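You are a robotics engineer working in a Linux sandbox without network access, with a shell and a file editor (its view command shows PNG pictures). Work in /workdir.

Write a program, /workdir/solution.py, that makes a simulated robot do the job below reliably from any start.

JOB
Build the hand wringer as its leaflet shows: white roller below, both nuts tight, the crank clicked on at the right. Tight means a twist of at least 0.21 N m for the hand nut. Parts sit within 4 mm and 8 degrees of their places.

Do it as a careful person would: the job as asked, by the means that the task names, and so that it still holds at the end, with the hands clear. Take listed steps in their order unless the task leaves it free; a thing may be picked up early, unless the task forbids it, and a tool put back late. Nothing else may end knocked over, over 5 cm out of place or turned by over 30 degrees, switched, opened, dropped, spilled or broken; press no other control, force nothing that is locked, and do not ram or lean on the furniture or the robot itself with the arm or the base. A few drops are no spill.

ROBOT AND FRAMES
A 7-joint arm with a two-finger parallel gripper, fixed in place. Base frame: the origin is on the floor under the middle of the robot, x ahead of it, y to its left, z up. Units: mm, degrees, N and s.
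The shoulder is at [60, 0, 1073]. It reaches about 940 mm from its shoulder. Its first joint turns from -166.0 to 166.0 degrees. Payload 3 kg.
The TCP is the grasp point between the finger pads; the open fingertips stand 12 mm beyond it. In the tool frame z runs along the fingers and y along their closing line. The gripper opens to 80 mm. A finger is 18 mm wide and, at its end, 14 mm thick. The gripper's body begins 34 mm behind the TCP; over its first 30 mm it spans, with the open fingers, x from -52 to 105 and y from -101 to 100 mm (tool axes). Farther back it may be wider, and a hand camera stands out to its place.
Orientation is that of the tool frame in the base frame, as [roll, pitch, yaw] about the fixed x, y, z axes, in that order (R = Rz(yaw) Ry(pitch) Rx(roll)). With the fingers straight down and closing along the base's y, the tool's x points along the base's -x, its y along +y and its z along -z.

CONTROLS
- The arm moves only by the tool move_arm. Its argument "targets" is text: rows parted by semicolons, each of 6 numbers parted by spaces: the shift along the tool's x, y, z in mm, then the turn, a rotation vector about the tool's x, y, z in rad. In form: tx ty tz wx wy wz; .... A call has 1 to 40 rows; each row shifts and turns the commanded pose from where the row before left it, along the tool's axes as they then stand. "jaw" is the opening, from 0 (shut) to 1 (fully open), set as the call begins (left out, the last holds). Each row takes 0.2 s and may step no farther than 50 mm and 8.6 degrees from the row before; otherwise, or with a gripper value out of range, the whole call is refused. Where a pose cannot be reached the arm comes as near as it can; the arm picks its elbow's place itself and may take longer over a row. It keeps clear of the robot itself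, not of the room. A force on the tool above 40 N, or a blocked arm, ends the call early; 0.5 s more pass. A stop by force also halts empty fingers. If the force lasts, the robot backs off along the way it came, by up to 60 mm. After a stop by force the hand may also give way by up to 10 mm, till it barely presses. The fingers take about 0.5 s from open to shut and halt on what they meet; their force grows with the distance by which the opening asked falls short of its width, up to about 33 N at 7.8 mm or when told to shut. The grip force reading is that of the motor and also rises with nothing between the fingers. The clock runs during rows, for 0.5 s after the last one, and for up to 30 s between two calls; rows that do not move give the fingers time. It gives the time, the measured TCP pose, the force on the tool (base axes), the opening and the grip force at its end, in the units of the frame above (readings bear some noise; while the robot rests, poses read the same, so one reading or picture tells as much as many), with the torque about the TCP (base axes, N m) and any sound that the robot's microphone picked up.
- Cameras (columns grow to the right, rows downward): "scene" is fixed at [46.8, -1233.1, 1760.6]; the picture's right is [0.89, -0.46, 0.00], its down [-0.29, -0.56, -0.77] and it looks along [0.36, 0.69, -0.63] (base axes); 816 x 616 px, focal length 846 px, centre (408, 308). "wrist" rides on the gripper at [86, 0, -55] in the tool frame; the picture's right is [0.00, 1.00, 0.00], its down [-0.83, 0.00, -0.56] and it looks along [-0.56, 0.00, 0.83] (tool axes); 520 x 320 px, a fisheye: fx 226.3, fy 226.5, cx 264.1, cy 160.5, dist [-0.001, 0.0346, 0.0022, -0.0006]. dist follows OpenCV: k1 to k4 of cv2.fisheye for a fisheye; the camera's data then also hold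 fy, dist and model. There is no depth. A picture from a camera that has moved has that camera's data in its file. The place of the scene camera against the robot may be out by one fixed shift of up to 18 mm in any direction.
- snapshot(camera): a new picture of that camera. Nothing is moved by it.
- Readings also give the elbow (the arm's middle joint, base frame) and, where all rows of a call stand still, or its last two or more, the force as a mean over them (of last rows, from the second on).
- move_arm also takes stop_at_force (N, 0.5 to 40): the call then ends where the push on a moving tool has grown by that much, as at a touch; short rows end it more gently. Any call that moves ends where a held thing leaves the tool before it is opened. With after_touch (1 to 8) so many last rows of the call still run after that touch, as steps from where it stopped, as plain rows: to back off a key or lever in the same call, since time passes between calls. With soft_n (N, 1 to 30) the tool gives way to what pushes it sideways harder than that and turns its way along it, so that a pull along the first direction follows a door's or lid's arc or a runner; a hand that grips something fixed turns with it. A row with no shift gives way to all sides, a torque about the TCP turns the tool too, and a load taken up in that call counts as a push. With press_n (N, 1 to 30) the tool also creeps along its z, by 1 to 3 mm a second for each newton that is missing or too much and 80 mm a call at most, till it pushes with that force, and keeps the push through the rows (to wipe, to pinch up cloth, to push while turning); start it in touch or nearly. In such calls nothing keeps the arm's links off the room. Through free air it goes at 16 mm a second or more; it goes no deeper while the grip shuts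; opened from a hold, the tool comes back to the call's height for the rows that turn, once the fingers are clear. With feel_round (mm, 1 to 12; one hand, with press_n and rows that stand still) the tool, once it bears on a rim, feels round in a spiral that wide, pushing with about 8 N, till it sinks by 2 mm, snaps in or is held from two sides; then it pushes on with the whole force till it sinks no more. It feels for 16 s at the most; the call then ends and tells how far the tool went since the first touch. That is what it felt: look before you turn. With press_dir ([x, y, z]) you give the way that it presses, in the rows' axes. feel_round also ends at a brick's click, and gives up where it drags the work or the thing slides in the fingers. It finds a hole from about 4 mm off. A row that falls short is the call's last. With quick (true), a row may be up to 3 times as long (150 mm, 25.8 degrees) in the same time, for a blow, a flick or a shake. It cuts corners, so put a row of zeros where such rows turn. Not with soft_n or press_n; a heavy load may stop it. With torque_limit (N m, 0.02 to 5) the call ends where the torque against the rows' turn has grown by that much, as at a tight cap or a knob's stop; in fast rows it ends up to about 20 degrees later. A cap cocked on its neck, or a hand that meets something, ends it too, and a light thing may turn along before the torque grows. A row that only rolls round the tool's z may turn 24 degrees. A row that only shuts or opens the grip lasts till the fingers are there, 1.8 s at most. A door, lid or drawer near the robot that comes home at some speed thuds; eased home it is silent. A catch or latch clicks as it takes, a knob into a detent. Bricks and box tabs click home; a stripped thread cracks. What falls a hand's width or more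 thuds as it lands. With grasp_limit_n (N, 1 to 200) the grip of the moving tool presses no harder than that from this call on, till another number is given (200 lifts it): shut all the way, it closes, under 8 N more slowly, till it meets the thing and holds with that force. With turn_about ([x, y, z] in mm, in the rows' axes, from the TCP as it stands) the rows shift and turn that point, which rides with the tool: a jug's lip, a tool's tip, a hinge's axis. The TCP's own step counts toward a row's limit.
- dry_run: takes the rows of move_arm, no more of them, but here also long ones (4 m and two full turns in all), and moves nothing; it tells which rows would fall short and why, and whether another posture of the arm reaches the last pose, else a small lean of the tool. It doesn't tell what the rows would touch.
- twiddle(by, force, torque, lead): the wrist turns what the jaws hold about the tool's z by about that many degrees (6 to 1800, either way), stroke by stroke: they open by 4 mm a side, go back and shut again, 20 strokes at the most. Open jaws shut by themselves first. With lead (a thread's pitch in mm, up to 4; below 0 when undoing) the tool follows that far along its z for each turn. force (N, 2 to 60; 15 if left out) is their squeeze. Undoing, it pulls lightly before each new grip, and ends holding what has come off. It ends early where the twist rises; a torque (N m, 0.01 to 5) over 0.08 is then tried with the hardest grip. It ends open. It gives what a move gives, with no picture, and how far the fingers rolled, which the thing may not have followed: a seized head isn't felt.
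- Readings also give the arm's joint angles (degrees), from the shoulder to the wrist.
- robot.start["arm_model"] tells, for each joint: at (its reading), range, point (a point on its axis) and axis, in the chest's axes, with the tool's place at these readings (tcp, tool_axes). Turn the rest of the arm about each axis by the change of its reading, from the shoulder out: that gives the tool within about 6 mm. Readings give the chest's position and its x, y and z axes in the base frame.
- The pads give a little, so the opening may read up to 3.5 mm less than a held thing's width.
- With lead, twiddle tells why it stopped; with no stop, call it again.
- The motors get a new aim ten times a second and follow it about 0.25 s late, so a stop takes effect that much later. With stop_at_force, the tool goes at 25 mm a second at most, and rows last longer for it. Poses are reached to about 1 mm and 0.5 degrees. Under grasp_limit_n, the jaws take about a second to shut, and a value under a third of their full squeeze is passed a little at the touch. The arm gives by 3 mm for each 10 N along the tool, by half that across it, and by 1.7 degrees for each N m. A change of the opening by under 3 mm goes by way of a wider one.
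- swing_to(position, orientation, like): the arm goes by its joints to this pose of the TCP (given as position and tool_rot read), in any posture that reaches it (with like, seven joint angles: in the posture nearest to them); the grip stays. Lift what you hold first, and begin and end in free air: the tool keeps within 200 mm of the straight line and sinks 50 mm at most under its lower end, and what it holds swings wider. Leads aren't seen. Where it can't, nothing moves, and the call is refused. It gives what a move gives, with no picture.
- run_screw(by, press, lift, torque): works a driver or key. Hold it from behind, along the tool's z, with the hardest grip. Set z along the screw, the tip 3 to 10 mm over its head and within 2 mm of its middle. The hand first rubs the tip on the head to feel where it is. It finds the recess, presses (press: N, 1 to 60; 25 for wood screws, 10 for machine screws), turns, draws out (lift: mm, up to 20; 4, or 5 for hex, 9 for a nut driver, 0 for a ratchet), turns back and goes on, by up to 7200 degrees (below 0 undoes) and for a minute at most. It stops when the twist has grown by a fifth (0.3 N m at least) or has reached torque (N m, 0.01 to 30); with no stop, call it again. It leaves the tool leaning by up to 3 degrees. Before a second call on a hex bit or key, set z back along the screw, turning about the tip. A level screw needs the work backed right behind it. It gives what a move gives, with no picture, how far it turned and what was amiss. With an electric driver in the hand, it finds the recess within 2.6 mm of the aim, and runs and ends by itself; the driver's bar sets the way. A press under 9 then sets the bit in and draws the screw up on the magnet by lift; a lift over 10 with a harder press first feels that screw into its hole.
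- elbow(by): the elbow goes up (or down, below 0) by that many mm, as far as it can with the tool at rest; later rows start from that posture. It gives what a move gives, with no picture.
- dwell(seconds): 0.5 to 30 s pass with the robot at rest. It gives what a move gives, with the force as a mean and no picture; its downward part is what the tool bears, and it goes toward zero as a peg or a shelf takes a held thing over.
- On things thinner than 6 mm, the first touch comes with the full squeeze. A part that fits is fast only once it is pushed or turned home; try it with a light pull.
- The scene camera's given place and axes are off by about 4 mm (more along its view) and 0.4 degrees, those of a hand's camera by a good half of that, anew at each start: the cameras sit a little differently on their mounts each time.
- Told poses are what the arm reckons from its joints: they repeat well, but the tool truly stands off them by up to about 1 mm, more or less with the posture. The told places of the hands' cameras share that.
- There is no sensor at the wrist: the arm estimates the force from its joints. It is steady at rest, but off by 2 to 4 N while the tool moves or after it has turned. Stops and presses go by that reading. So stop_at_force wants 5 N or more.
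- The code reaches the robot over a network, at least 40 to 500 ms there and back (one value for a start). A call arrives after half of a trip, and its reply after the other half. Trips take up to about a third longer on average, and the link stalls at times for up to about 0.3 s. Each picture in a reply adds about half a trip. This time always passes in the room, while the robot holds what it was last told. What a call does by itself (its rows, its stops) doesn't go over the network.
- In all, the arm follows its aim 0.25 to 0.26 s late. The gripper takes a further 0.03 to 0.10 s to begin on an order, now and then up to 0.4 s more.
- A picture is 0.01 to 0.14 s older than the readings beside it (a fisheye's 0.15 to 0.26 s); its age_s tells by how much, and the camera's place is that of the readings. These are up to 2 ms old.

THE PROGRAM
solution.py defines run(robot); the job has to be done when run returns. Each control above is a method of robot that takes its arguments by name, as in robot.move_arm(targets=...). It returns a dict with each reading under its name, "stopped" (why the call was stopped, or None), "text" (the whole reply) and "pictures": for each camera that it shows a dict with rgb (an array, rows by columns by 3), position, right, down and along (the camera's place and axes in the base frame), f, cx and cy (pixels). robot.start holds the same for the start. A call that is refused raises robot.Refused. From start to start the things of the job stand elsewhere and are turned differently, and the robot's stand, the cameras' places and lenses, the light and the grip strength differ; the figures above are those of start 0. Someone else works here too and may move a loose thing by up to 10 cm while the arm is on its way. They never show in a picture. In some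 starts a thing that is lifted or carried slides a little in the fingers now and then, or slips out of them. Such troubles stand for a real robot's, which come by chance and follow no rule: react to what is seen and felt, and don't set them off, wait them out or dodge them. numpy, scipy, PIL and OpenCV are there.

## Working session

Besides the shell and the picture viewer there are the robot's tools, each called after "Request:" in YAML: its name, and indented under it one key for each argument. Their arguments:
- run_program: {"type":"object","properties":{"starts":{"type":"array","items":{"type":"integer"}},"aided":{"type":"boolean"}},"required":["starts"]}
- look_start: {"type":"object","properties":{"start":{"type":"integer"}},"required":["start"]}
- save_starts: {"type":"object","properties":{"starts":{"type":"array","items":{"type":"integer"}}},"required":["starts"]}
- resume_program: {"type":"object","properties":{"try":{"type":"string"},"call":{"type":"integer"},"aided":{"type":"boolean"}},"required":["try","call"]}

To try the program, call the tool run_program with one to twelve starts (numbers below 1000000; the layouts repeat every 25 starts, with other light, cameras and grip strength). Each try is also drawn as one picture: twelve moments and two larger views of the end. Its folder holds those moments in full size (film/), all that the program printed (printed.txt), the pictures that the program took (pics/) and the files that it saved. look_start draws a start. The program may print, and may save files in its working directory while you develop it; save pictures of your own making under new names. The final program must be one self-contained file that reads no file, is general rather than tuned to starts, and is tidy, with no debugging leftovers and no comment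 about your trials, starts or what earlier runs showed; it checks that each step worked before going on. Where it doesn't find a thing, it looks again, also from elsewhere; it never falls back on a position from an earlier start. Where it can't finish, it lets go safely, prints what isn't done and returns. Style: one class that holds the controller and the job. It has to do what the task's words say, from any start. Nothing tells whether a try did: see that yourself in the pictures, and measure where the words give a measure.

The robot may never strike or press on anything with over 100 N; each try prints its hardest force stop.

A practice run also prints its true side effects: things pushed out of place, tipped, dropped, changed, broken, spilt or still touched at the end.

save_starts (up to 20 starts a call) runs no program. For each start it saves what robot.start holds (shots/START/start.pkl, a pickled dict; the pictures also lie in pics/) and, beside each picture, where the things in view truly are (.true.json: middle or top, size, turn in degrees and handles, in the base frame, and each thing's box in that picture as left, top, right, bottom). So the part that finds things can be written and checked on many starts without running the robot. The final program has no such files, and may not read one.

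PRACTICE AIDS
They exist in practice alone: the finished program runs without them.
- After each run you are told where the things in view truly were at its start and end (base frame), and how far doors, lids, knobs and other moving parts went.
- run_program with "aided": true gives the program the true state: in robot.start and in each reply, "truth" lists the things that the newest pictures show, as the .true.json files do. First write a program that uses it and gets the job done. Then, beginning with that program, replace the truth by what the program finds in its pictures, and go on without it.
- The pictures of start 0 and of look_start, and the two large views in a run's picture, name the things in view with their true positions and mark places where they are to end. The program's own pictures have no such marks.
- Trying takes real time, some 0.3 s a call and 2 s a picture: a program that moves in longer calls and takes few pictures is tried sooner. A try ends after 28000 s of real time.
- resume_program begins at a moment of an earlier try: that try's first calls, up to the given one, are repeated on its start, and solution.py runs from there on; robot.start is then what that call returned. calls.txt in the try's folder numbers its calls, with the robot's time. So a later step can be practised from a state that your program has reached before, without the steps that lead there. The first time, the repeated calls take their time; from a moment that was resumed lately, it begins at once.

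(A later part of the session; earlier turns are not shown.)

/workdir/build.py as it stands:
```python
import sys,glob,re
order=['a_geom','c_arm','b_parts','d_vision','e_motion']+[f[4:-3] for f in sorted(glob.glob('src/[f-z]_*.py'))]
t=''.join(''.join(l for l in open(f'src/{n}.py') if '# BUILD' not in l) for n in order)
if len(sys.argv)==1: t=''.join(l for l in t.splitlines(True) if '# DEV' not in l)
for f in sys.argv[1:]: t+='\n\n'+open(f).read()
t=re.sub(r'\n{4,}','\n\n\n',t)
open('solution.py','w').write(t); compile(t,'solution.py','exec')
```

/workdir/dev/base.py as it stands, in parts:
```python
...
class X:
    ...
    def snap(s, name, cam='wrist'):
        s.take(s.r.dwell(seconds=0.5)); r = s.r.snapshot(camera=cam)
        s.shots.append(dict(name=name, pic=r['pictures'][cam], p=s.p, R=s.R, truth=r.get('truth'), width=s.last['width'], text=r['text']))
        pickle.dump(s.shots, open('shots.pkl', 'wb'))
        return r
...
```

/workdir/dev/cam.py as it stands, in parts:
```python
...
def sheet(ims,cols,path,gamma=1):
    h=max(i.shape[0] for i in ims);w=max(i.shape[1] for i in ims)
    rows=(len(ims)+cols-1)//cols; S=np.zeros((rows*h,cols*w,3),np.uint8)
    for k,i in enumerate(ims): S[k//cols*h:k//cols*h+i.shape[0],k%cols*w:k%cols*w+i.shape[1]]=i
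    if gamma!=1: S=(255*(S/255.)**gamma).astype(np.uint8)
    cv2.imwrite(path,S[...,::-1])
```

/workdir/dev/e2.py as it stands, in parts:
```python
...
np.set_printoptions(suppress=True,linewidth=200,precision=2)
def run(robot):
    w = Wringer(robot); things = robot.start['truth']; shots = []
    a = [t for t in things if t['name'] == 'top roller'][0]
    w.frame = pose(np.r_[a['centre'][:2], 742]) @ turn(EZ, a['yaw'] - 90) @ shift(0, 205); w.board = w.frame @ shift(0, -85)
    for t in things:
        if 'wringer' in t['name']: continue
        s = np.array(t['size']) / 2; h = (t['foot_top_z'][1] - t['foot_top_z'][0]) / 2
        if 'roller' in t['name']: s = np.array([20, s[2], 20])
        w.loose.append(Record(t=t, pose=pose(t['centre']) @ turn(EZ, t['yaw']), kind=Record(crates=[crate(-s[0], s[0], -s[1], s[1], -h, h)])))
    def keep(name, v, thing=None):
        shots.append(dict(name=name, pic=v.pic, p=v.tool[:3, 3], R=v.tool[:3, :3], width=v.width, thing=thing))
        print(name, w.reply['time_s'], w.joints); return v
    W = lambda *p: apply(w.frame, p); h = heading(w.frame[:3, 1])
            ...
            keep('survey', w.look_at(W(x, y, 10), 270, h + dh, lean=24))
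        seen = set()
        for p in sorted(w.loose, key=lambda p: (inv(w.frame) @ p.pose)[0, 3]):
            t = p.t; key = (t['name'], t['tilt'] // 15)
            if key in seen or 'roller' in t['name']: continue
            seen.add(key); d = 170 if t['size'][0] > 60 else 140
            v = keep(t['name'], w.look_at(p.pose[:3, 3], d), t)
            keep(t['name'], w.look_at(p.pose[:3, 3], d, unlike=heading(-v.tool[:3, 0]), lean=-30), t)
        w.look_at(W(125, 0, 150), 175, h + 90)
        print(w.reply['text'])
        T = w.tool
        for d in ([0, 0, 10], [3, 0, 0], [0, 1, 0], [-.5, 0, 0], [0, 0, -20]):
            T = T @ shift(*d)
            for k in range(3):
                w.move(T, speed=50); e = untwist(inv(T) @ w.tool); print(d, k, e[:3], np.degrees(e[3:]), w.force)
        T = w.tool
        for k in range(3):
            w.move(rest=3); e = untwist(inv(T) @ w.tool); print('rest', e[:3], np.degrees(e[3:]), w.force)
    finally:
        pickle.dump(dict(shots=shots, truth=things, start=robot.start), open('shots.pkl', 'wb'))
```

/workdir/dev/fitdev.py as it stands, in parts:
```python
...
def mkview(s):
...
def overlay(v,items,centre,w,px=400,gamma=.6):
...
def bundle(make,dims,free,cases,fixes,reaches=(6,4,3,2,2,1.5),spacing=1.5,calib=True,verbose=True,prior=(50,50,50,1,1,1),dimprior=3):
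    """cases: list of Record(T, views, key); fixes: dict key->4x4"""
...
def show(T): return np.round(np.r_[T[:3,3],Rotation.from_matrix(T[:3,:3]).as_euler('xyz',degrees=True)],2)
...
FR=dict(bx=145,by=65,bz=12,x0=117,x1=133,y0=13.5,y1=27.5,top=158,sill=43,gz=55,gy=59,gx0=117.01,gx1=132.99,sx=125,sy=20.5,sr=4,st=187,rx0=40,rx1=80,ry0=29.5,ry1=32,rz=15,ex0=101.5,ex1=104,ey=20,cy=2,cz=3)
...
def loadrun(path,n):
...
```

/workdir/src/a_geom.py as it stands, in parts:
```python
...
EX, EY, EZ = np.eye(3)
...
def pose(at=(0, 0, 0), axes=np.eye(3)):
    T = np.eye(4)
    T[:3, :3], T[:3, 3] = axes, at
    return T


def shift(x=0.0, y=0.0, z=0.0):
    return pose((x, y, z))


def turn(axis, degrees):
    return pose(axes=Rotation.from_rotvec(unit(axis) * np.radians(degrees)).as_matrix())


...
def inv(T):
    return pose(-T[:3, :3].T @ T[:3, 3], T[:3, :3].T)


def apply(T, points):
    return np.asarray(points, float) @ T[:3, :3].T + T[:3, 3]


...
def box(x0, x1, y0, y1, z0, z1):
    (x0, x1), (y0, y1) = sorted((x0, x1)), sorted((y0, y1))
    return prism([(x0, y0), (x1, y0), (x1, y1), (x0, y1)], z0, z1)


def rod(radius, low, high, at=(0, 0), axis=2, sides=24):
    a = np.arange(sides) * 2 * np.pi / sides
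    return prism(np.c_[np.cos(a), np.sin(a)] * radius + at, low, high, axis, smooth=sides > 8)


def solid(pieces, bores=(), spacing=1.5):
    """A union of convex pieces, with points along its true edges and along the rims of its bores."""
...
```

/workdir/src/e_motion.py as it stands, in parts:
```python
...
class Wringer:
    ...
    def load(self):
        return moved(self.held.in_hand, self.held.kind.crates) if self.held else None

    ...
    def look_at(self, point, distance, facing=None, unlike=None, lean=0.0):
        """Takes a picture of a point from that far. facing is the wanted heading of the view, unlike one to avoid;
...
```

View /workdir/v/a.png

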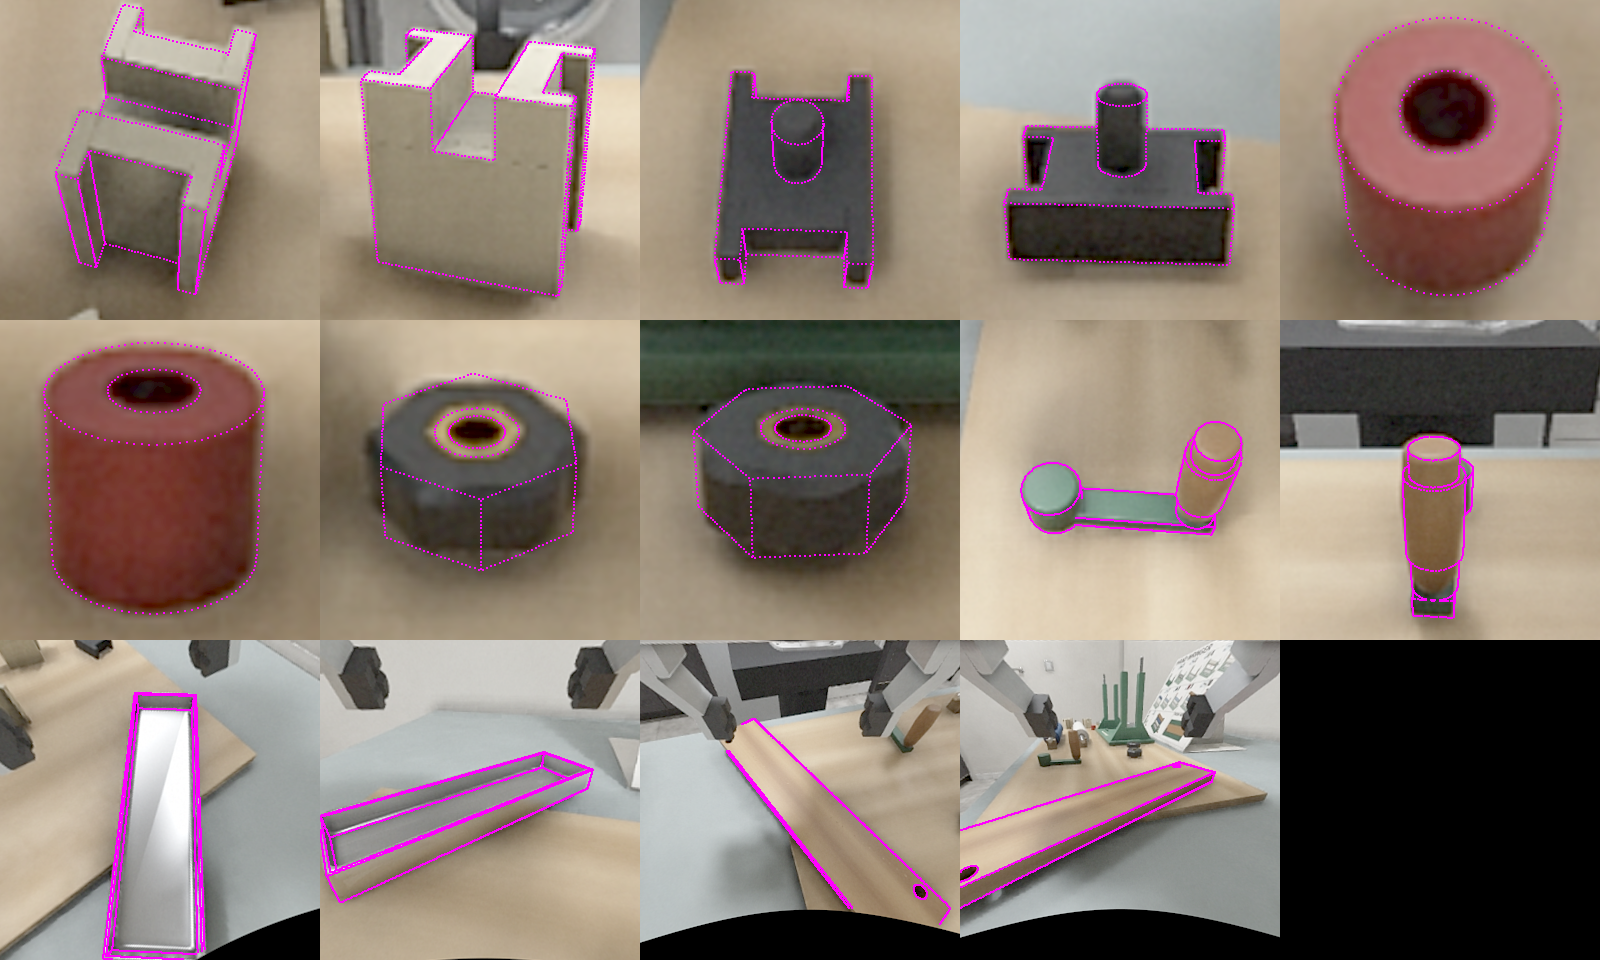

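```bash
cd /workdir/dev && cat > f4.py <<'EOF'
from fitdev import *
runs={n:loadrun(f'../runs/006_start{n}',n) for n in (6,9,15)}
fx={n:r[2] for n,r in runs.items()}
S=pickle.load(open('../runs/005_start12/shots.pkl','rb'))
V12=[mkview(S[i]) for i in range(10,22)]
c=Record(T=pose((434,392,742))@turn(EZ,-45),views=V12[:9],key=12,prior=(5,5,5,.002,.002,.1)); f={12:np.eye(4)}
bundle(mkframe,dict(FR),[],[c],f,spacing=3,reaches=(8,6,4,3,2,1.5)); fx.update(f); runs[12]=(V12,c.T,f[12])
for v in V12: v.name='cal'
cases=[Record(T=T.copy(),views=[v for v in V if v.name in('cal','survey')],key=n,prior=(5,5,5,.002,.002,.1)) for n,(V,T,_) in runs.items()]
d=dict(FR); bundle(mkframe,d,'bx by x0 x1 y0 y1 top sill gz gy sx sy sr st cy cz ry0 ry1 rz ex0 ex1'.split(),cases,fx,spacing=3,reaches=(3,2,2,1.5))
for c in cases: print(c.key,show(c.T),show(fx[c.key]))
def roller(d): return [rod(d.r,-d.l,d.l,axis=0,sides=48),rod(d.cr,d.l,d.cl,axis=0),rod(d.cr,-d.cl,-d.l,axis=0),rod(d.s,d.cl,d.e,axis=0),rod(d.s,-d.e0,-d.cl,axis=0)],[]
d=dict(r=20,l=105,cr=9,cl=111,s=5,e=168,e0=142)
rc=[Record(T=c.T@shift(0,-130,23),views=c.views,key=c.key,prior=(1,1,1,.001,.005,.005)) for c in cases]
b=bundle(roller,d,list(d),rc,fx,reaches=(5,4,3,3,2,2,1.5),spacing=2,calib=False)
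for c,k in zip(cases,rc): print(show(inv(c.T)@k.T))
T=rc[-1].T
ims=[overlay(V12[9],[(b,T)],apply(T,[130,0,0]),90,320),overlay(V12[10],[(b,T)],apply(T,[130,0,0]),90,320)]
for n in (9,15):
    for v in runs[n][0]:
        if v.name=='hand nut': ims.append(overlay(v,[],np.array(v.thing['centre']),45,320,.45))
a=np.hstack(ims[:5])
rows=[np.hstack([v.rgb for v in [v for v in runs[n][0] if v.name=='survey'][1::2]]) for n in (6,9,15)]
C.sheet([a]+rows,1,'../v/a.png')
EOF
python3 f4.py
```

```text
n 9953 wrms 0.225 
n 39601 wrms 0.206 bx=144.36(0.10) by=64.67(0.06) x0=117.15(0.08) x1=132.62(0.08) y0=13.13(0.05) y1=27.90(0.05) top=157.13(0.19) sill=43.29(0.26) gz=55.55(0.31) gy=58.07(0.20) sx=125.08(0.12) sy=20.49(0.10) sr=3.70(0.07) st=183.36(0.23) cy=1.36(0.18) cz=5.48(0.83) ry0=29.75(0.13) ry1=29.90(0.10) rz=13.09(0.23) ex0=100.26(0.18) ex1=103.49(0.26)
6 [ 271.03 -584.54  743.56    0.03    0.05 -179.98] [ 0.48 -0.71 -0.71 -0.12 -0.1  -0.02]
9 [ 532.91 -222.9   742.46   -0.02   -0.06 -135.02] [ 0.36  3.21 -2.01 -0.08 -0.08 -0.04]
15 [645.72 248.9  742.67  -0.14   0.01 -45.01] [ 1.49  2.38  0.15  0.01  0.24 -0.25]
12 [434.5  391.4  742.55  -0.01  -0.05 -45.01] [ 0.68 -2.02 -6.23 -0.08 -0.1   0.  ]
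n 13124 wrms 0.204 r=19.67(0.04) l=104.07(0.13) cr=8.73(0.20) cl=111.11(0.19) s=4.71(0.09) e=167.12(0.29) e0=141.32(0.30)
[  -0.01 -129.93   21.48   -0.     -0.03    0.05]
[  -0.22 -129.86   21.37   -0.     -0.      0.01]
[  -0.06 -129.84   21.64   -0.02    0.02   -0.  ]
[   0.02 -129.77   21.57   -0.1     0.11   -0.1 ]
```

View /workdir/v/a.png

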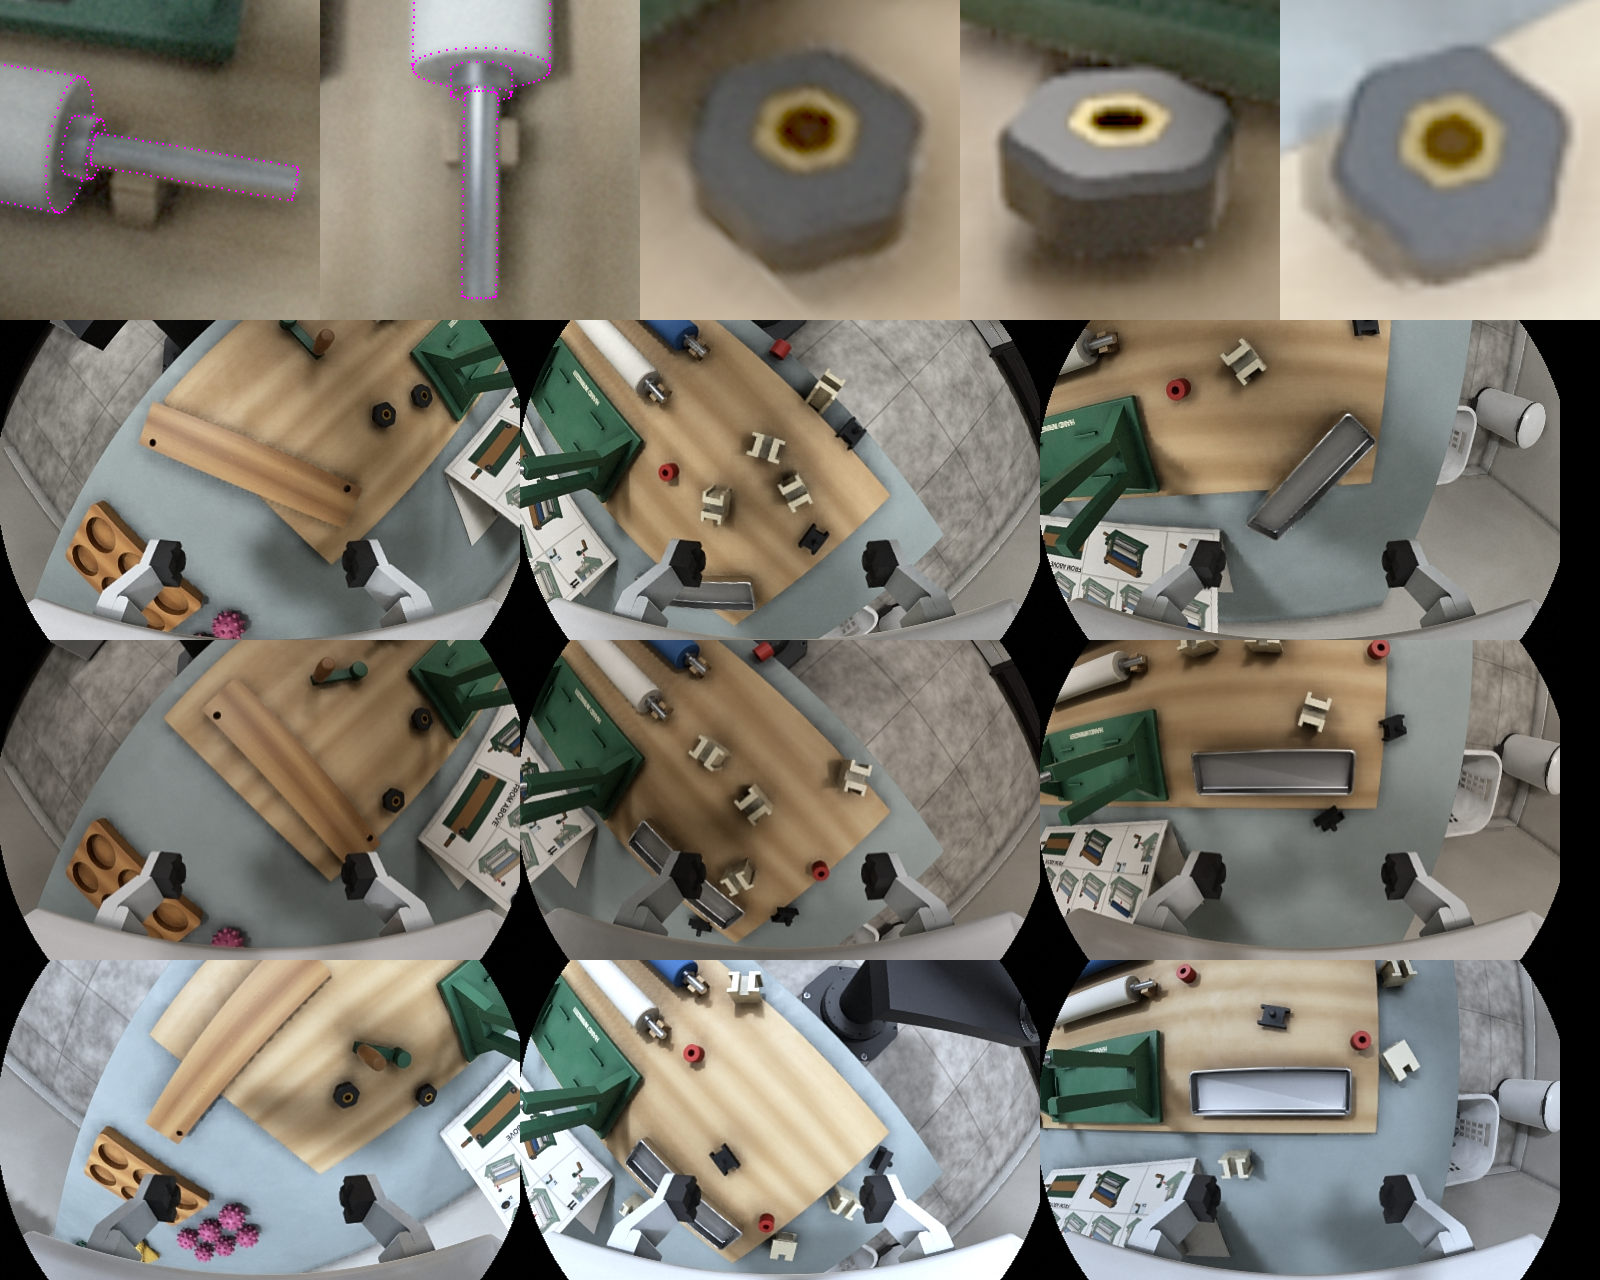

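```bash
cd /workdir && python3 - <<'EOF'
s=open('dev/e2.py').read()
a=s.index("        w.look_at(W(125, 0, 150), 175, h + 90)"); b=s.index("    finally:")
s=s[:a]+"        print('done')\n"+s[b:]
s=s.replace("print(name, w.reply['time_s'], w.joints); return v","return v")
s=s.replace("thing=thing))","thing=thing, truth=LAST[0]))")
s=s.replace("def run(robot):\n","LAST=[None]\ndef run(robot):\n    snap=robot.snapshot\n    def snap2(**k):\n        r=snap(**k); LAST[0]=r['truth']; return r\n    robot.snapshot=snap2\n")
open('dev/e2.py','w').write(s)
EOF
python3 build.py dev/e2.py
```

```text
(no output)
```

Request:
run_program:
  starts: [0,1,4,7,37,14,17,20]
  aided: true

```text
start 0: the program ran to its end; ended at 112 s after 78 calls; force stops 0; side effects: none; picture: runs/007_start0/film.png
truly, at the start (base frame, mm): drain pan middle [707.0, 151.0, 752.0], turned 74.0 degrees; bearing block middle [491.0, 166.0, 762.0], turned -26.0 degrees; bearing block middle [519.0, 234.0, 762.0], turned 117.0 degrees; bearing block middle [517.0, 290.0, 750.0], turned 178.0 degrees; bearing block middle [387.0, 230.0, 762.0], turned -164.0 degrees; pressure pad middle [524.0, 40.0, 755.0], turned 105.0 degrees; buffer middle [404.0, 165.0, 752.0], turned -48.0 degrees; pressure pad middle [366.0, -43.0, 748.0], turned -13.0 degrees; buffer middle [702.0, 6.0, 752.0], turned -64.0 degrees; drive roller middle [504.0, -193.0, 765.0], turned 0.0 degrees; top roller middle [429.0, -180.0, 765.0], turned 0.0 degrees; top beam middle [621.0, -628.0, 748.0], turned 166.0 degrees; hand nut middle [694.0, -405.0, 750.0], turned 83.0 degrees; hand nut middle [603.0, -461.0, 750.0], turned -177.0 degrees; crank middle [527.0, -448.0, 771.0], turned 76.0 degrees
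truly, at the end (base frame, mm): drain pan middle [707.0, 151.0, 752.0], turned 74.0 degrees; bearing block middle [387.0, 230.0, 762.0], turned -164.0 degrees; buffer middle [404.0, 165.0, 752.0], turned -48.0 degrees; pressure pad middle [366.0, -43.0, 748.0], turned -13.0 degrees; drive roller middle [504.0, -193.0, 765.0], turned 0.0 degrees; top roller middle [429.0, -180.0, 765.0], turned 0.0 degrees; top beam middle [621.0, -628.0, 748.0], turned 166.0 degrees; hand nut middle [694.0, -405.0, 750.0], turned 83.0 degrees; hand nut middle [603.0, -461.0, 750.0], turned -177.0 degrees; crank middle [527.0, -448.0, 771.0], turned 76.0 degrees; dryer ball middle [682.0, -811.0, 756.0], turned -176.0 degrees; ball holder middle [509.0, -880.0, 742.0], turned -90.0 degrees; dryer ball middle [760.0, -852.0, 756.0], turned -35.0 degrees; dryer ball middle [687.0, -897.0, 756.0], turned 137.0 degrees; dryer ball middle [762.0, -938.0, 756.0], turned -82.0 degrees; dryer ball middle [680.0, -985.0, 756.0], turned 90.0 degrees
done

start 1: the program ran to its end; ended at 113 s after 68 calls; force stops 0; side effects: none; picture: runs/007_start1/film.png
truly, at the start (base frame, mm): drain pan middle [379.0, 571.0, 751.0], turned -128.0 degrees; bearing block middle [13.0, 486.0, 750.0], turned 89.0 degrees; bearing block middle [76.0, 416.0, 762.0], turned -4.0 degrees; bearing block middle [206.0, 602.0, 762.0], turned -38.0 degrees; bearing block middle [118.0, 487.0, 762.0], turned -59.0 degrees; pressure pad middle [81.0, 567.0, 743.0], turned -95.0 degrees; buffer middle [52.0, 517.0, 740.0], turned 148.0 degrees; pressure pad middle [143.0, 309.0, 750.0], turned 146.0 degrees; buffer middle [184.0, 389.0, 752.0], turned 56.0 degrees; drive roller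 middle [422.0, 220.0, 765.0], turned 45.0 degrees; top roller middle [360.0, 176.0, 765.0], turned 45.0 degrees; top beam middle [782.0, 30.0, 749.0], turned -153.0 degrees; hand nut middle [701.0, 210.0, 750.0], turned -68.0 degrees; hand nut middle [680.0, 96.0, 750.0], turned -86.0 degrees; crank middle [582.0, 15.0, 771.0], turned -103.0 degrees
truly, at the end (base frame, mm): drain pan middle [379.0, 571.0, 751.0], turned -128.0 degrees; bearing block middle [206.0, 602.0, 762.0], turned -38.0 degrees; bearing block middle [118.0, 487.0, 762.0], turned -59.0 degrees; pressure pad middle [81.0, 567.0, 743.0], turned -95.0 degrees; buffer middle [52.0, 517.0, 740.0], turned 148.0 degrees; buffer middle [184.0, 389.0, 752.0], turned 56.0 degrees; drive roller middle [422.0, 220.0, 765.0], turned 45.0 degrees; top roller middle [360.0, 176.0, 765.0], turned 45.0 degrees; top beam middle [782.0, 30.0, 749.0], turned -153.0 degrees; hand nut middle [701.0, 210.0, 750.0], turned -68.0 degrees; hand nut middle [680.0, 96.0, 750.0], turned -86.0 degrees; crank middle [582.0, 15.0, 771.0], turned -103.0 degrees; dryer ball middle [985.0, -91.0, 756.0], turned -131.0 degrees; dryer ball middle [1069.0, -65.0, 756.0], turned 10.0 degrees; wringer frame middle [505.0, 321.0, 835.0], turned -45.0 degrees; wringer board middle [445.0, 261.0, 747.0], turned -45.0 degrees
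done

start 4: the program ran to its end; ended at 110 s after 68 calls; force stops 0; side effects: none; picture: runs/007_start4/film.png
truly, at the start (base frame, mm): drain pan middle [490.0, 624.0, 750.0], turned 31.0 degrees; bearing block middle [135.0, 542.0, 742.0], turned 177.0 degrees; bearing block middle [209.0, 409.0, 762.0], turned 99.0 degrees; bearing block middle [344.0, 460.0, 762.0], turned -68.0 degrees; bearing block middle [361.0, 369.0, 762.0], turned -176.0 degrees; pressure pad middle [285.0, 566.0, 755.0], turned 31.0 degrees; buffer middle [285.0, 344.0, 752.0], turned 19.0 degrees; pressure pad middle [183.0, 612.0, 743.0], turned -128.0 degrees; buffer middle [303.0, 491.0, 752.0], turned 38.0 degrees; drive roller middle [528.0, 255.0, 765.0], turned 45.0 degrees; top roller middle [466.0, 211.0, 765.0], turned 45.0 degrees; top beam middle [823.0, 24.0, 749.0], turned 45.0 degrees; hand nut middle [765.0, 150.0, 750.0], turned -76.0 degrees; hand nut middle [839.0, 129.0, 750.0], turned 41.0 degrees; crank middle [714.0, 9.0, 771.0], turned -122.0 degrees; wringer board middle [551.0, 296.0, 747.0], turned -45.0 degrees
truly, at the end (base frame, mm): drain pan middle [490.0, 624.0, 750.0], turned 31.0 degrees; bearing block middle [344.0, 460.0, 762.0], turned -68.0 degrees; pressure pad middle [285.0, 566.0, 755.0], turned 31.0 degrees; buffer middle [285.0, 344.0, 752.0], turned 19.0 degrees; pressure pad middle [183.0, 612.0, 743.0], turned -128.0 degrees; buffer middle [303.0, 491.0, 752.0], turned 38.0 degrees; drive roller middle [528.0, 255.0, 765.0], turned 45.0 degrees; top roller middle [466.0, 211.0, 765.0], turned 45.0 degrees; top beam middle [823.0, 24.0, 749.0], turned 45.0 degrees; hand nut middle [765.0, 150.0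, 750.0], turned -76.0 degrees; hand nut middle [839.0, 129.0, 750.0], turned 41.0 degrees; crank middle [714.0, 9.0, 771.0], turned -122.0 degrees; dryer ball middle [1091.0, -56.0, 756.0], turned -131.0 degrees; wringer board middle [551.0, 296.0, 747.0], turned -45.0 degrees; wringer frame middle [611.0, 356.0, 835.0], turned -45.0 degrees; ball holder middle [1018.0, -227.0, 742.0], turned -45.0 degrees
done

start 7: the program ran to its end; ended at 101 s after 66 calls; force stops 0; side effects: none; picture: runs/007_start7/film.png
truly, at the start (base frame, mm): drain pan middle [315.0, 733.0, 752.0], turned 103.0 degrees; bearing block middle [330.0, 466.0, 762.0], turned 128.0 degrees; bearing block middle [116.0, 570.0, 762.0], turned -110.0 degrees; bearing block middle [392.0, 623.0, 762.0], turned 147.0 degrees; bearing block middle [152.0, 715.0, 742.0], turned 152.0 degrees; pressure pad middle [221.0, 413.0, 755.0], turned 147.0 degrees; buffer middle [105.0, 642.0, 740.0], turned 177.0 degrees; pressure pad middle [146.0, 509.0, 755.0], turned -135.0 degrees; buffer middle [213.0, 583.0, 752.0], turned -96.0 degrees; drive roller middle [458.0, 326.0, 765.0], turned 45.0 degrees; top roller middle [395.0, 282.0, 765.0], turned 45.0 degrees; top beam middle [855.0, 108.0, 747.0], turned -129.0 degrees; hand nut middle [652.0, 246.0, 750.0], turned -150.0 degrees; hand nut middle [730.0, 197.0, 750.0], turned 165.0 degrees; crank middle [663.0, 102.0, 771.0], turned 158.0 degrees
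truly, at the end (base frame, mm): drain pan middle [315.0, 733.0, 752.0], turned 103.0 degrees; bearing block middle [330.0, 466.0, 762.0], turned 128.0 degrees; bearing block middle [116.0, 570.0, 762.0], turned -110.0 degrees; bearing block middle [392.0, 623.0, 762.0], turned 147.0 degrees; bearing block middle [152.0, 715.0, 742.0], turned 152.0 degrees; pressure pad middle [221.0, 413.0, 755.0], turned 147.0 degrees; buffer middle [105.0, 642.0, 740.0], turned 177.0 degrees; pressure pad middle [146.0, 509.0, 755.0], turned -135.0 degrees; drive roller middle [458.0, 326.0, 765.0], turned 45.0 degrees; top roller middle [395.0, 282.0, 765.0], turned 45.0 degrees; top beam middle [855.0, 108.0, 747.0], turned -129.0 degrees; hand nut middle [652.0, 246.0, 750.0], turned -150.0 degrees; hand nut middle [730.0, 197.0, 750.0], turned 165.0 degrees; crank middle [663.0, 102.0, 771.0], turned 158.0 degrees; dryer ball middle [1020.0, 15.0, 756.0], turned -131.0 degrees; ball holder middle [947.0, -156.0, 742.0], turned -45.0 degrees
done

start 37: the program ran to its end; ended at 126 s after 80 calls; force stops 0; side effects: none; picture: runs/007_start37/film.png
truly, at the start (base frame, mm): drain pan middle [278.0, 665.0, 752.0], turned 69.0 degrees; bearing block middle [44.0, 401.0, 756.0], turned -64.0 degrees; bearing block middle [55.0, 665.0, 742.0], turned 57.0 degrees; bearing block middle [237.0, 460.0, 762.0], turned 95.0 degrees; bearing block middle [83.0, 494.0, 762.0], turned 78.0 degrees; pressure pad middle [11.0, 588.0, 755.0], turned -177.0 degrees; buffer middle [100.0, 349.0, 740.0], turned 59.0 degrees; pressure pad middle [112.0, 708.0, 751.0], turned 102.0 degrees; buffer middle [211.0, 238.0, 740.0], turned 51.0 degrees; drive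 roller middle [351.0, 291.0, 765.0], turned 45.0 degrees; top roller middle [289.0, 247.0, 765.0], turned 45.0 degrees; top beam middle [682.0, -10.0, 746.0], turned 53.0 degrees; hand nut middle [619.0, 286.0, 750.0], turned 160.0 degrees; hand nut middle [691.0, 217.0, 750.0], turned -170.0 degrees; crank middle [623.0, 139.0, 771.0], turned 20.0 degrees; wringer frame middle [434.0, 392.0, 835.0], turned -45.0 degrees
truly, at the end (base frame, mm): drain pan middle [278.0, 665.0, 752.0], turned 69.0 degrees; bearing block middle [44.0, 401.0, 756.0], turned -64.0 degrees; bearing block middle [55.0, 665.0, 742.0], turned 57.0 degrees; bearing block middle [237.0, 460.0, 762.0], turned 95.0 degrees; bearing block middle [83.0, 494.0, 762.0], turned 78.0 degrees; pressure pad middle [11.0, 588.0, 755.0], turned -177.0 degrees; buffer middle [100.0, 349.0, 740.0], turned 59.0 degrees; pressure pad middle [112.0, 708.0, 751.0], turned 102.0 degrees; buffer middle [211.0, 238.0, 740.0], turned 51.0 degrees; drive roller middle [351.0, 291.0, 765.0], turned 45.0 degrees; top roller middle [289.0, 247.0, 765.0], turned 45.0 degrees; top beam middle [682.0, -10.0, 746.0], turned 53.0 degrees; hand nut middle [619.0, 286.0, 750.0], turned 160.0 degrees; hand nut middle [691.0, 217.0, 750.0], turned -170.0 degrees; crank middle [623.0, 139.0, 771.0], turned 20.0 degrees; ball holder middle [841.0, -192.0, 742.0], turned -45.0 degrees
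done

start 14: the program ran to its end; ended at 96 s after 58 calls; force stops 0; side effects: none; picture: runs/007_start14/film.png
truly, at the start (base frame, mm): drain pan middle [310.0, 692.0, 752.0], turned -45.0 degrees; bearing block middle [352.0, 775.0, 750.0], turned -61.0 degrees; bearing block middle [255.0, 543.0, 762.0], turned -40.0 degrees; bearing block middle [100.0, 738.0, 750.0], turned -20.0 degrees; bearing block middle [103.0, 526.0, 762.0], turned -70.0 degrees; pressure pad middle [194.0, 461.0, 755.0], turned -30.0 degrees; buffer middle [73.0, 690.0, 740.0], turned 40.0 degrees; pressure pad middle [148.0, 617.0, 755.0], turned -75.0 degrees; buffer middle [6.0, 626.0, 740.0], turned -134.0 degrees; drive roller middle [422.0, 361.0, 765.0], turned 45.0 degrees; top roller middle [360.0, 317.0, 765.0], turned 45.0 degrees; top beam middle [780.0, 83.0, 747.0], turned 16.0 degrees; hand nut middle [656.0, 338.0, 750.0], turned -132.0 degrees; hand nut middle [733.0, 301.0, 750.0], turned 53.0 degrees; crank middle [682.0, 260.0, 771.0], turned 136.0 degrees; wringer board middle [445.0, 402.0, 747.0], turned -45.0 degrees
truly, at the end (base frame, mm): drain pan middle [310.0, 692.0, 752.0], turned -45.0 degrees; bearing block middle [352.0, 775.0, 750.0], turned -61.0 degrees; bearing block middle [255.0, 543.0, 762.0], turned -40.0 degrees; bearing block middle [100.0, 738.0, 750.0], turned -20.0 degrees; bearing block middle [103.0, 526.0, 762.0], turned -70.0 degrees; pressure pad middle [194.0, 461.0, 755.0], turned -30.0 degrees; buffer middle [73.0, 690.0, 740.0], turned 40.0 degrees; pressure pad middle [148.0, 617.0, 755.0], turned -75.0 degrees; buffer middle [6.0, 626.0, 740.0], turned -134.0 degrees; drive roller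 middle [422.0, 361.0, 765.0], turned 45.0 degrees; top roller middle [360.0, 317.0, 765.0], turned 45.0 degrees; top beam middle [780.0, 83.0, 747.0], turned 16.0 degrees; hand nut middle [656.0, 338.0, 750.0], turned -132.0 degrees; hand nut middle [733.0, 301.0, 750.0], turned 53.0 degrees; crank middle [682.0, 260.0, 771.0], turned 136.0 degrees; dryer ball middle [985.0, 50.0, 756.0], turned -131.0 degrees
done

start 17: the program ran to its end; ended at 96 s after 58 calls; force stops 0; side effects: none; picture: runs/007_start17/film.png
truly, at the start (base frame, mm): drain pan middle [380.0, 584.0, 752.0], turned -139.0 degrees; bearing block middle [308.0, 415.0, 762.0], turned 86.0 degrees; bearing block middle [206.0, 531.0, 750.0], turned 161.0 degrees; bearing block middle [547.0, 658.0, 750.0], turned -180.0 degrees; bearing block middle [423.0, 399.0, 762.0], turned -114.0 degrees; pressure pad middle [395.0, 334.0, 755.0], turned 154.0 degrees; buffer middle [351.0, 368.0, 752.0], turned 32.0 degrees; pressure pad middle [276.0, 493.0, 755.0], turned 9.0 degrees; buffer middle [333.0, 326.0, 740.0], turned 99.0 degrees; drive roller middle [599.0, 255.0, 765.0], turned 45.0 degrees; top roller middle [537.0, 211.0, 765.0], turned 45.0 degrees; top beam middle [918.0, 37.0, 749.0], turned -139.0 degrees; hand nut middle [801.0, 185.0, 750.0], turned 110.0 degrees; hand nut middle [876.0, 132.0, 750.0], turned 42.0 degrees; crank middle [751.0, 52.0, 771.0], turned -148.0 degrees
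truly, at the end (base frame, mm): drain pan middle [380.0, 584.0, 752.0], turned -139.0 degrees; bearing block middle [308.0, 415.0, 762.0], turned 86.0 degrees; bearing block middle [206.0, 531.0, 750.0], turned 161.0 degrees; bearing block middle [547.0, 658.0, 750.0], turned -180.0 degrees; bearing block middle [423.0, 399.0, 762.0], turned -114.0 degrees; pressure pad middle [395.0, 334.0, 755.0], turned 154.0 degrees; buffer middle [351.0, 368.0, 752.0], turned 32.0 degrees; pressure pad middle [276.0, 493.0, 755.0], turned 9.0 degrees; buffer middle [333.0, 326.0, 740.0], turned 99.0 degrees; drive roller middle [599.0, 255.0, 765.0], turned 45.0 degrees; top roller middle [537.0, 211.0, 765.0], turned 45.0 degrees; top beam middle [918.0, 37.0, 749.0], turned -139.0 degrees; hand nut middle [801.0, 185.0, 750.0], turned 110.0 degrees; hand nut middle [876.0, 132.0, 750.0], turned 42.0 degrees; crank middle [751.0, 52.0, 771.0], turned -148.0 degrees; dryer ball middle [1162.0, -56.0, 756.0], turned -131.0 degrees
done

start 20: the program ran to its end; ended at 116 s after 67 calls; force stops 0; side effects: none; picture: runs/007_start20/film.png
truly, at the start (base frame, mm): drain pan middle [750.0, 178.0, 752.0], turned -133.0 degrees; bearing block middle [453.0, 137.0, 762.0], turned -165.0 degrees; bearing block middle [520.0, 24.0, 762.0], turned -17.0 degrees; bearing block middle [591.0, 52.0, 762.0], turned 0.0 degrees; bearing block middle [564.0, 292.0, 750.0], turned 75.0 degrees; pressure pad middle [542.0, 129.0, 755.0], turned -86.0 degrees; buffer middle [499.0, 283.0, 740.0], turned 0.0 degrees; pressure pad middle [446.0, 77.0, 755.0], turned 62.0 degrees; buffer middle [562.0, 218.0, 752.0], turned 88.0 degrees; drive roller middle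 [554.0, -193.0, 765.0], turned 0.0 degrees; top roller middle [479.0, -180.0, 765.0], turned 0.0 degrees; top beam middle [580.0, -645.0, 747.0], turned -124.0 degrees; hand nut middle [733.0, -369.0, 750.0], turned 166.0 degrees; hand nut middle [739.0, -475.0, 750.0], turned 99.0 degrees; crank middle [571.0, -472.0, 771.0], turned -22.0 degrees; wringer board middle [599.0, -180.0, 747.0], turned -90.0 degrees
truly, at the end (base frame, mm): drain pan middle [750.0, 178.0, 752.0], turned -133.0 degrees; bearing block middle [591.0, 52.0, 762.0], turned 0.0 degrees; bearing block middle [564.0, 292.0, 750.0], turned 75.0 degrees; pressure pad middle [542.0, 129.0, 755.0], turned -86.0 degrees; buffer middle [562.0, 218.0, 752.0], turned 88.0 degrees; drive roller middle [554.0, -193.0, 765.0], turned 0.0 degrees; top roller middle [479.0, -180.0, 765.0], turned 0.0 degrees; top beam middle [580.0, -645.0, 747.0], turned -124.0 degrees; hand nut middle [733.0, -369.0, 750.0], turned 166.0 degrees; hand nut middle [739.0, -475.0, 750.0], turned 99.0 degrees; crank middle [571.0, -472.0, 771.0], turned -22.0 degrees; dryer ball middle [732.0, -810.0, 756.0], turned -176.0 degrees; ball holder middle [559.0, -880.0, 742.0], turned -90.0 degrees; dryer ball middle [737.0, -897.0, 756.0], turned 137.0 degrees; dryer ball middle [811.0, -852.0, 756.0], turned -35.0 degrees; dryer ball middle [731.0, -985.0, 756.0], turned 90.0 degrees
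done
```

```bash
cd /workdir/dev && cat > f5.py <<'EOF'
from fitdev import *
import glob
ims=[]
for p in sorted(glob.glob('../runs/00[67]_start*')):
    n=int(p.split('start')[1]); V,T,f=loadrun(p,n)
    if n in(6,15,4):
      for v in (V[2],V[8]):
        v.free[:]=1
        w=v.width/2
        b=solid([box(-8.7,8.7,w,w+7,-5.5,12)],spacing=.7)
        v2=Record(**vars(v)); v2.eye=inv(v.tool)@v.eye; v2.eye=turn(EX,180)@v2.eye
        ims.append(overlay(v2,[(b,turn(EX,180))],np.array([0,-46,0]),50,400,.45))
C.sheet(ims,3,'../v/a.png')
EOF
python3 f5.py | grep -v wrms
```

```text
0 [ 633.99 -178.88  741.96    0.      0.05  -89.91] [ 634. -180.  742.] [-1.64  0.8   0.61 -0.14 -0.23 -0.1 ]
1 [504.5  320.07 743.56  -0.12  -0.02 -44.96] [504.96 320.96 742.  ] [-0.6  -0.36  3.73 -0.01  0.16 -0.08]
14 [504.96 462.68 742.43   0.04   0.   -44.98] [504.96 461.96 742.  ] [-0.44  0.04  0.18 -0.   -0.05  0.18]
17 [681.44 355.82 740.44  -0.02   0.02 -45.05] [681.96 355.96 742.  ] [-0.34 -2.74 -4.07  0.25  0.07  0.22]
20 [ 684.36 -178.1   741.57    0.05    0.08  -89.94] [ 684. -180.  742.] [-0.33 -0.68 -3.48  0.01 -0.01  0.26]
37 [434.5  390.46 743.75  -0.02  -0.07 -45.05] [433.96 391.96 742.  ] [ 0.45  1.88 -0.34  0.2   0.16  0.34]
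4 [610.51 356.48 742.8    0.01   0.01 -45.  ] [610.96 355.96 742.  ] [ 1.15  0.11 -1.33  0.    0.18  0.07]
7 [540.15 427.14 743.52   0.03   0.   -44.99] [539.96 426.96 742.  ] [-2.49  1.08  0.58 -0.05  0.18 -0.11]
```

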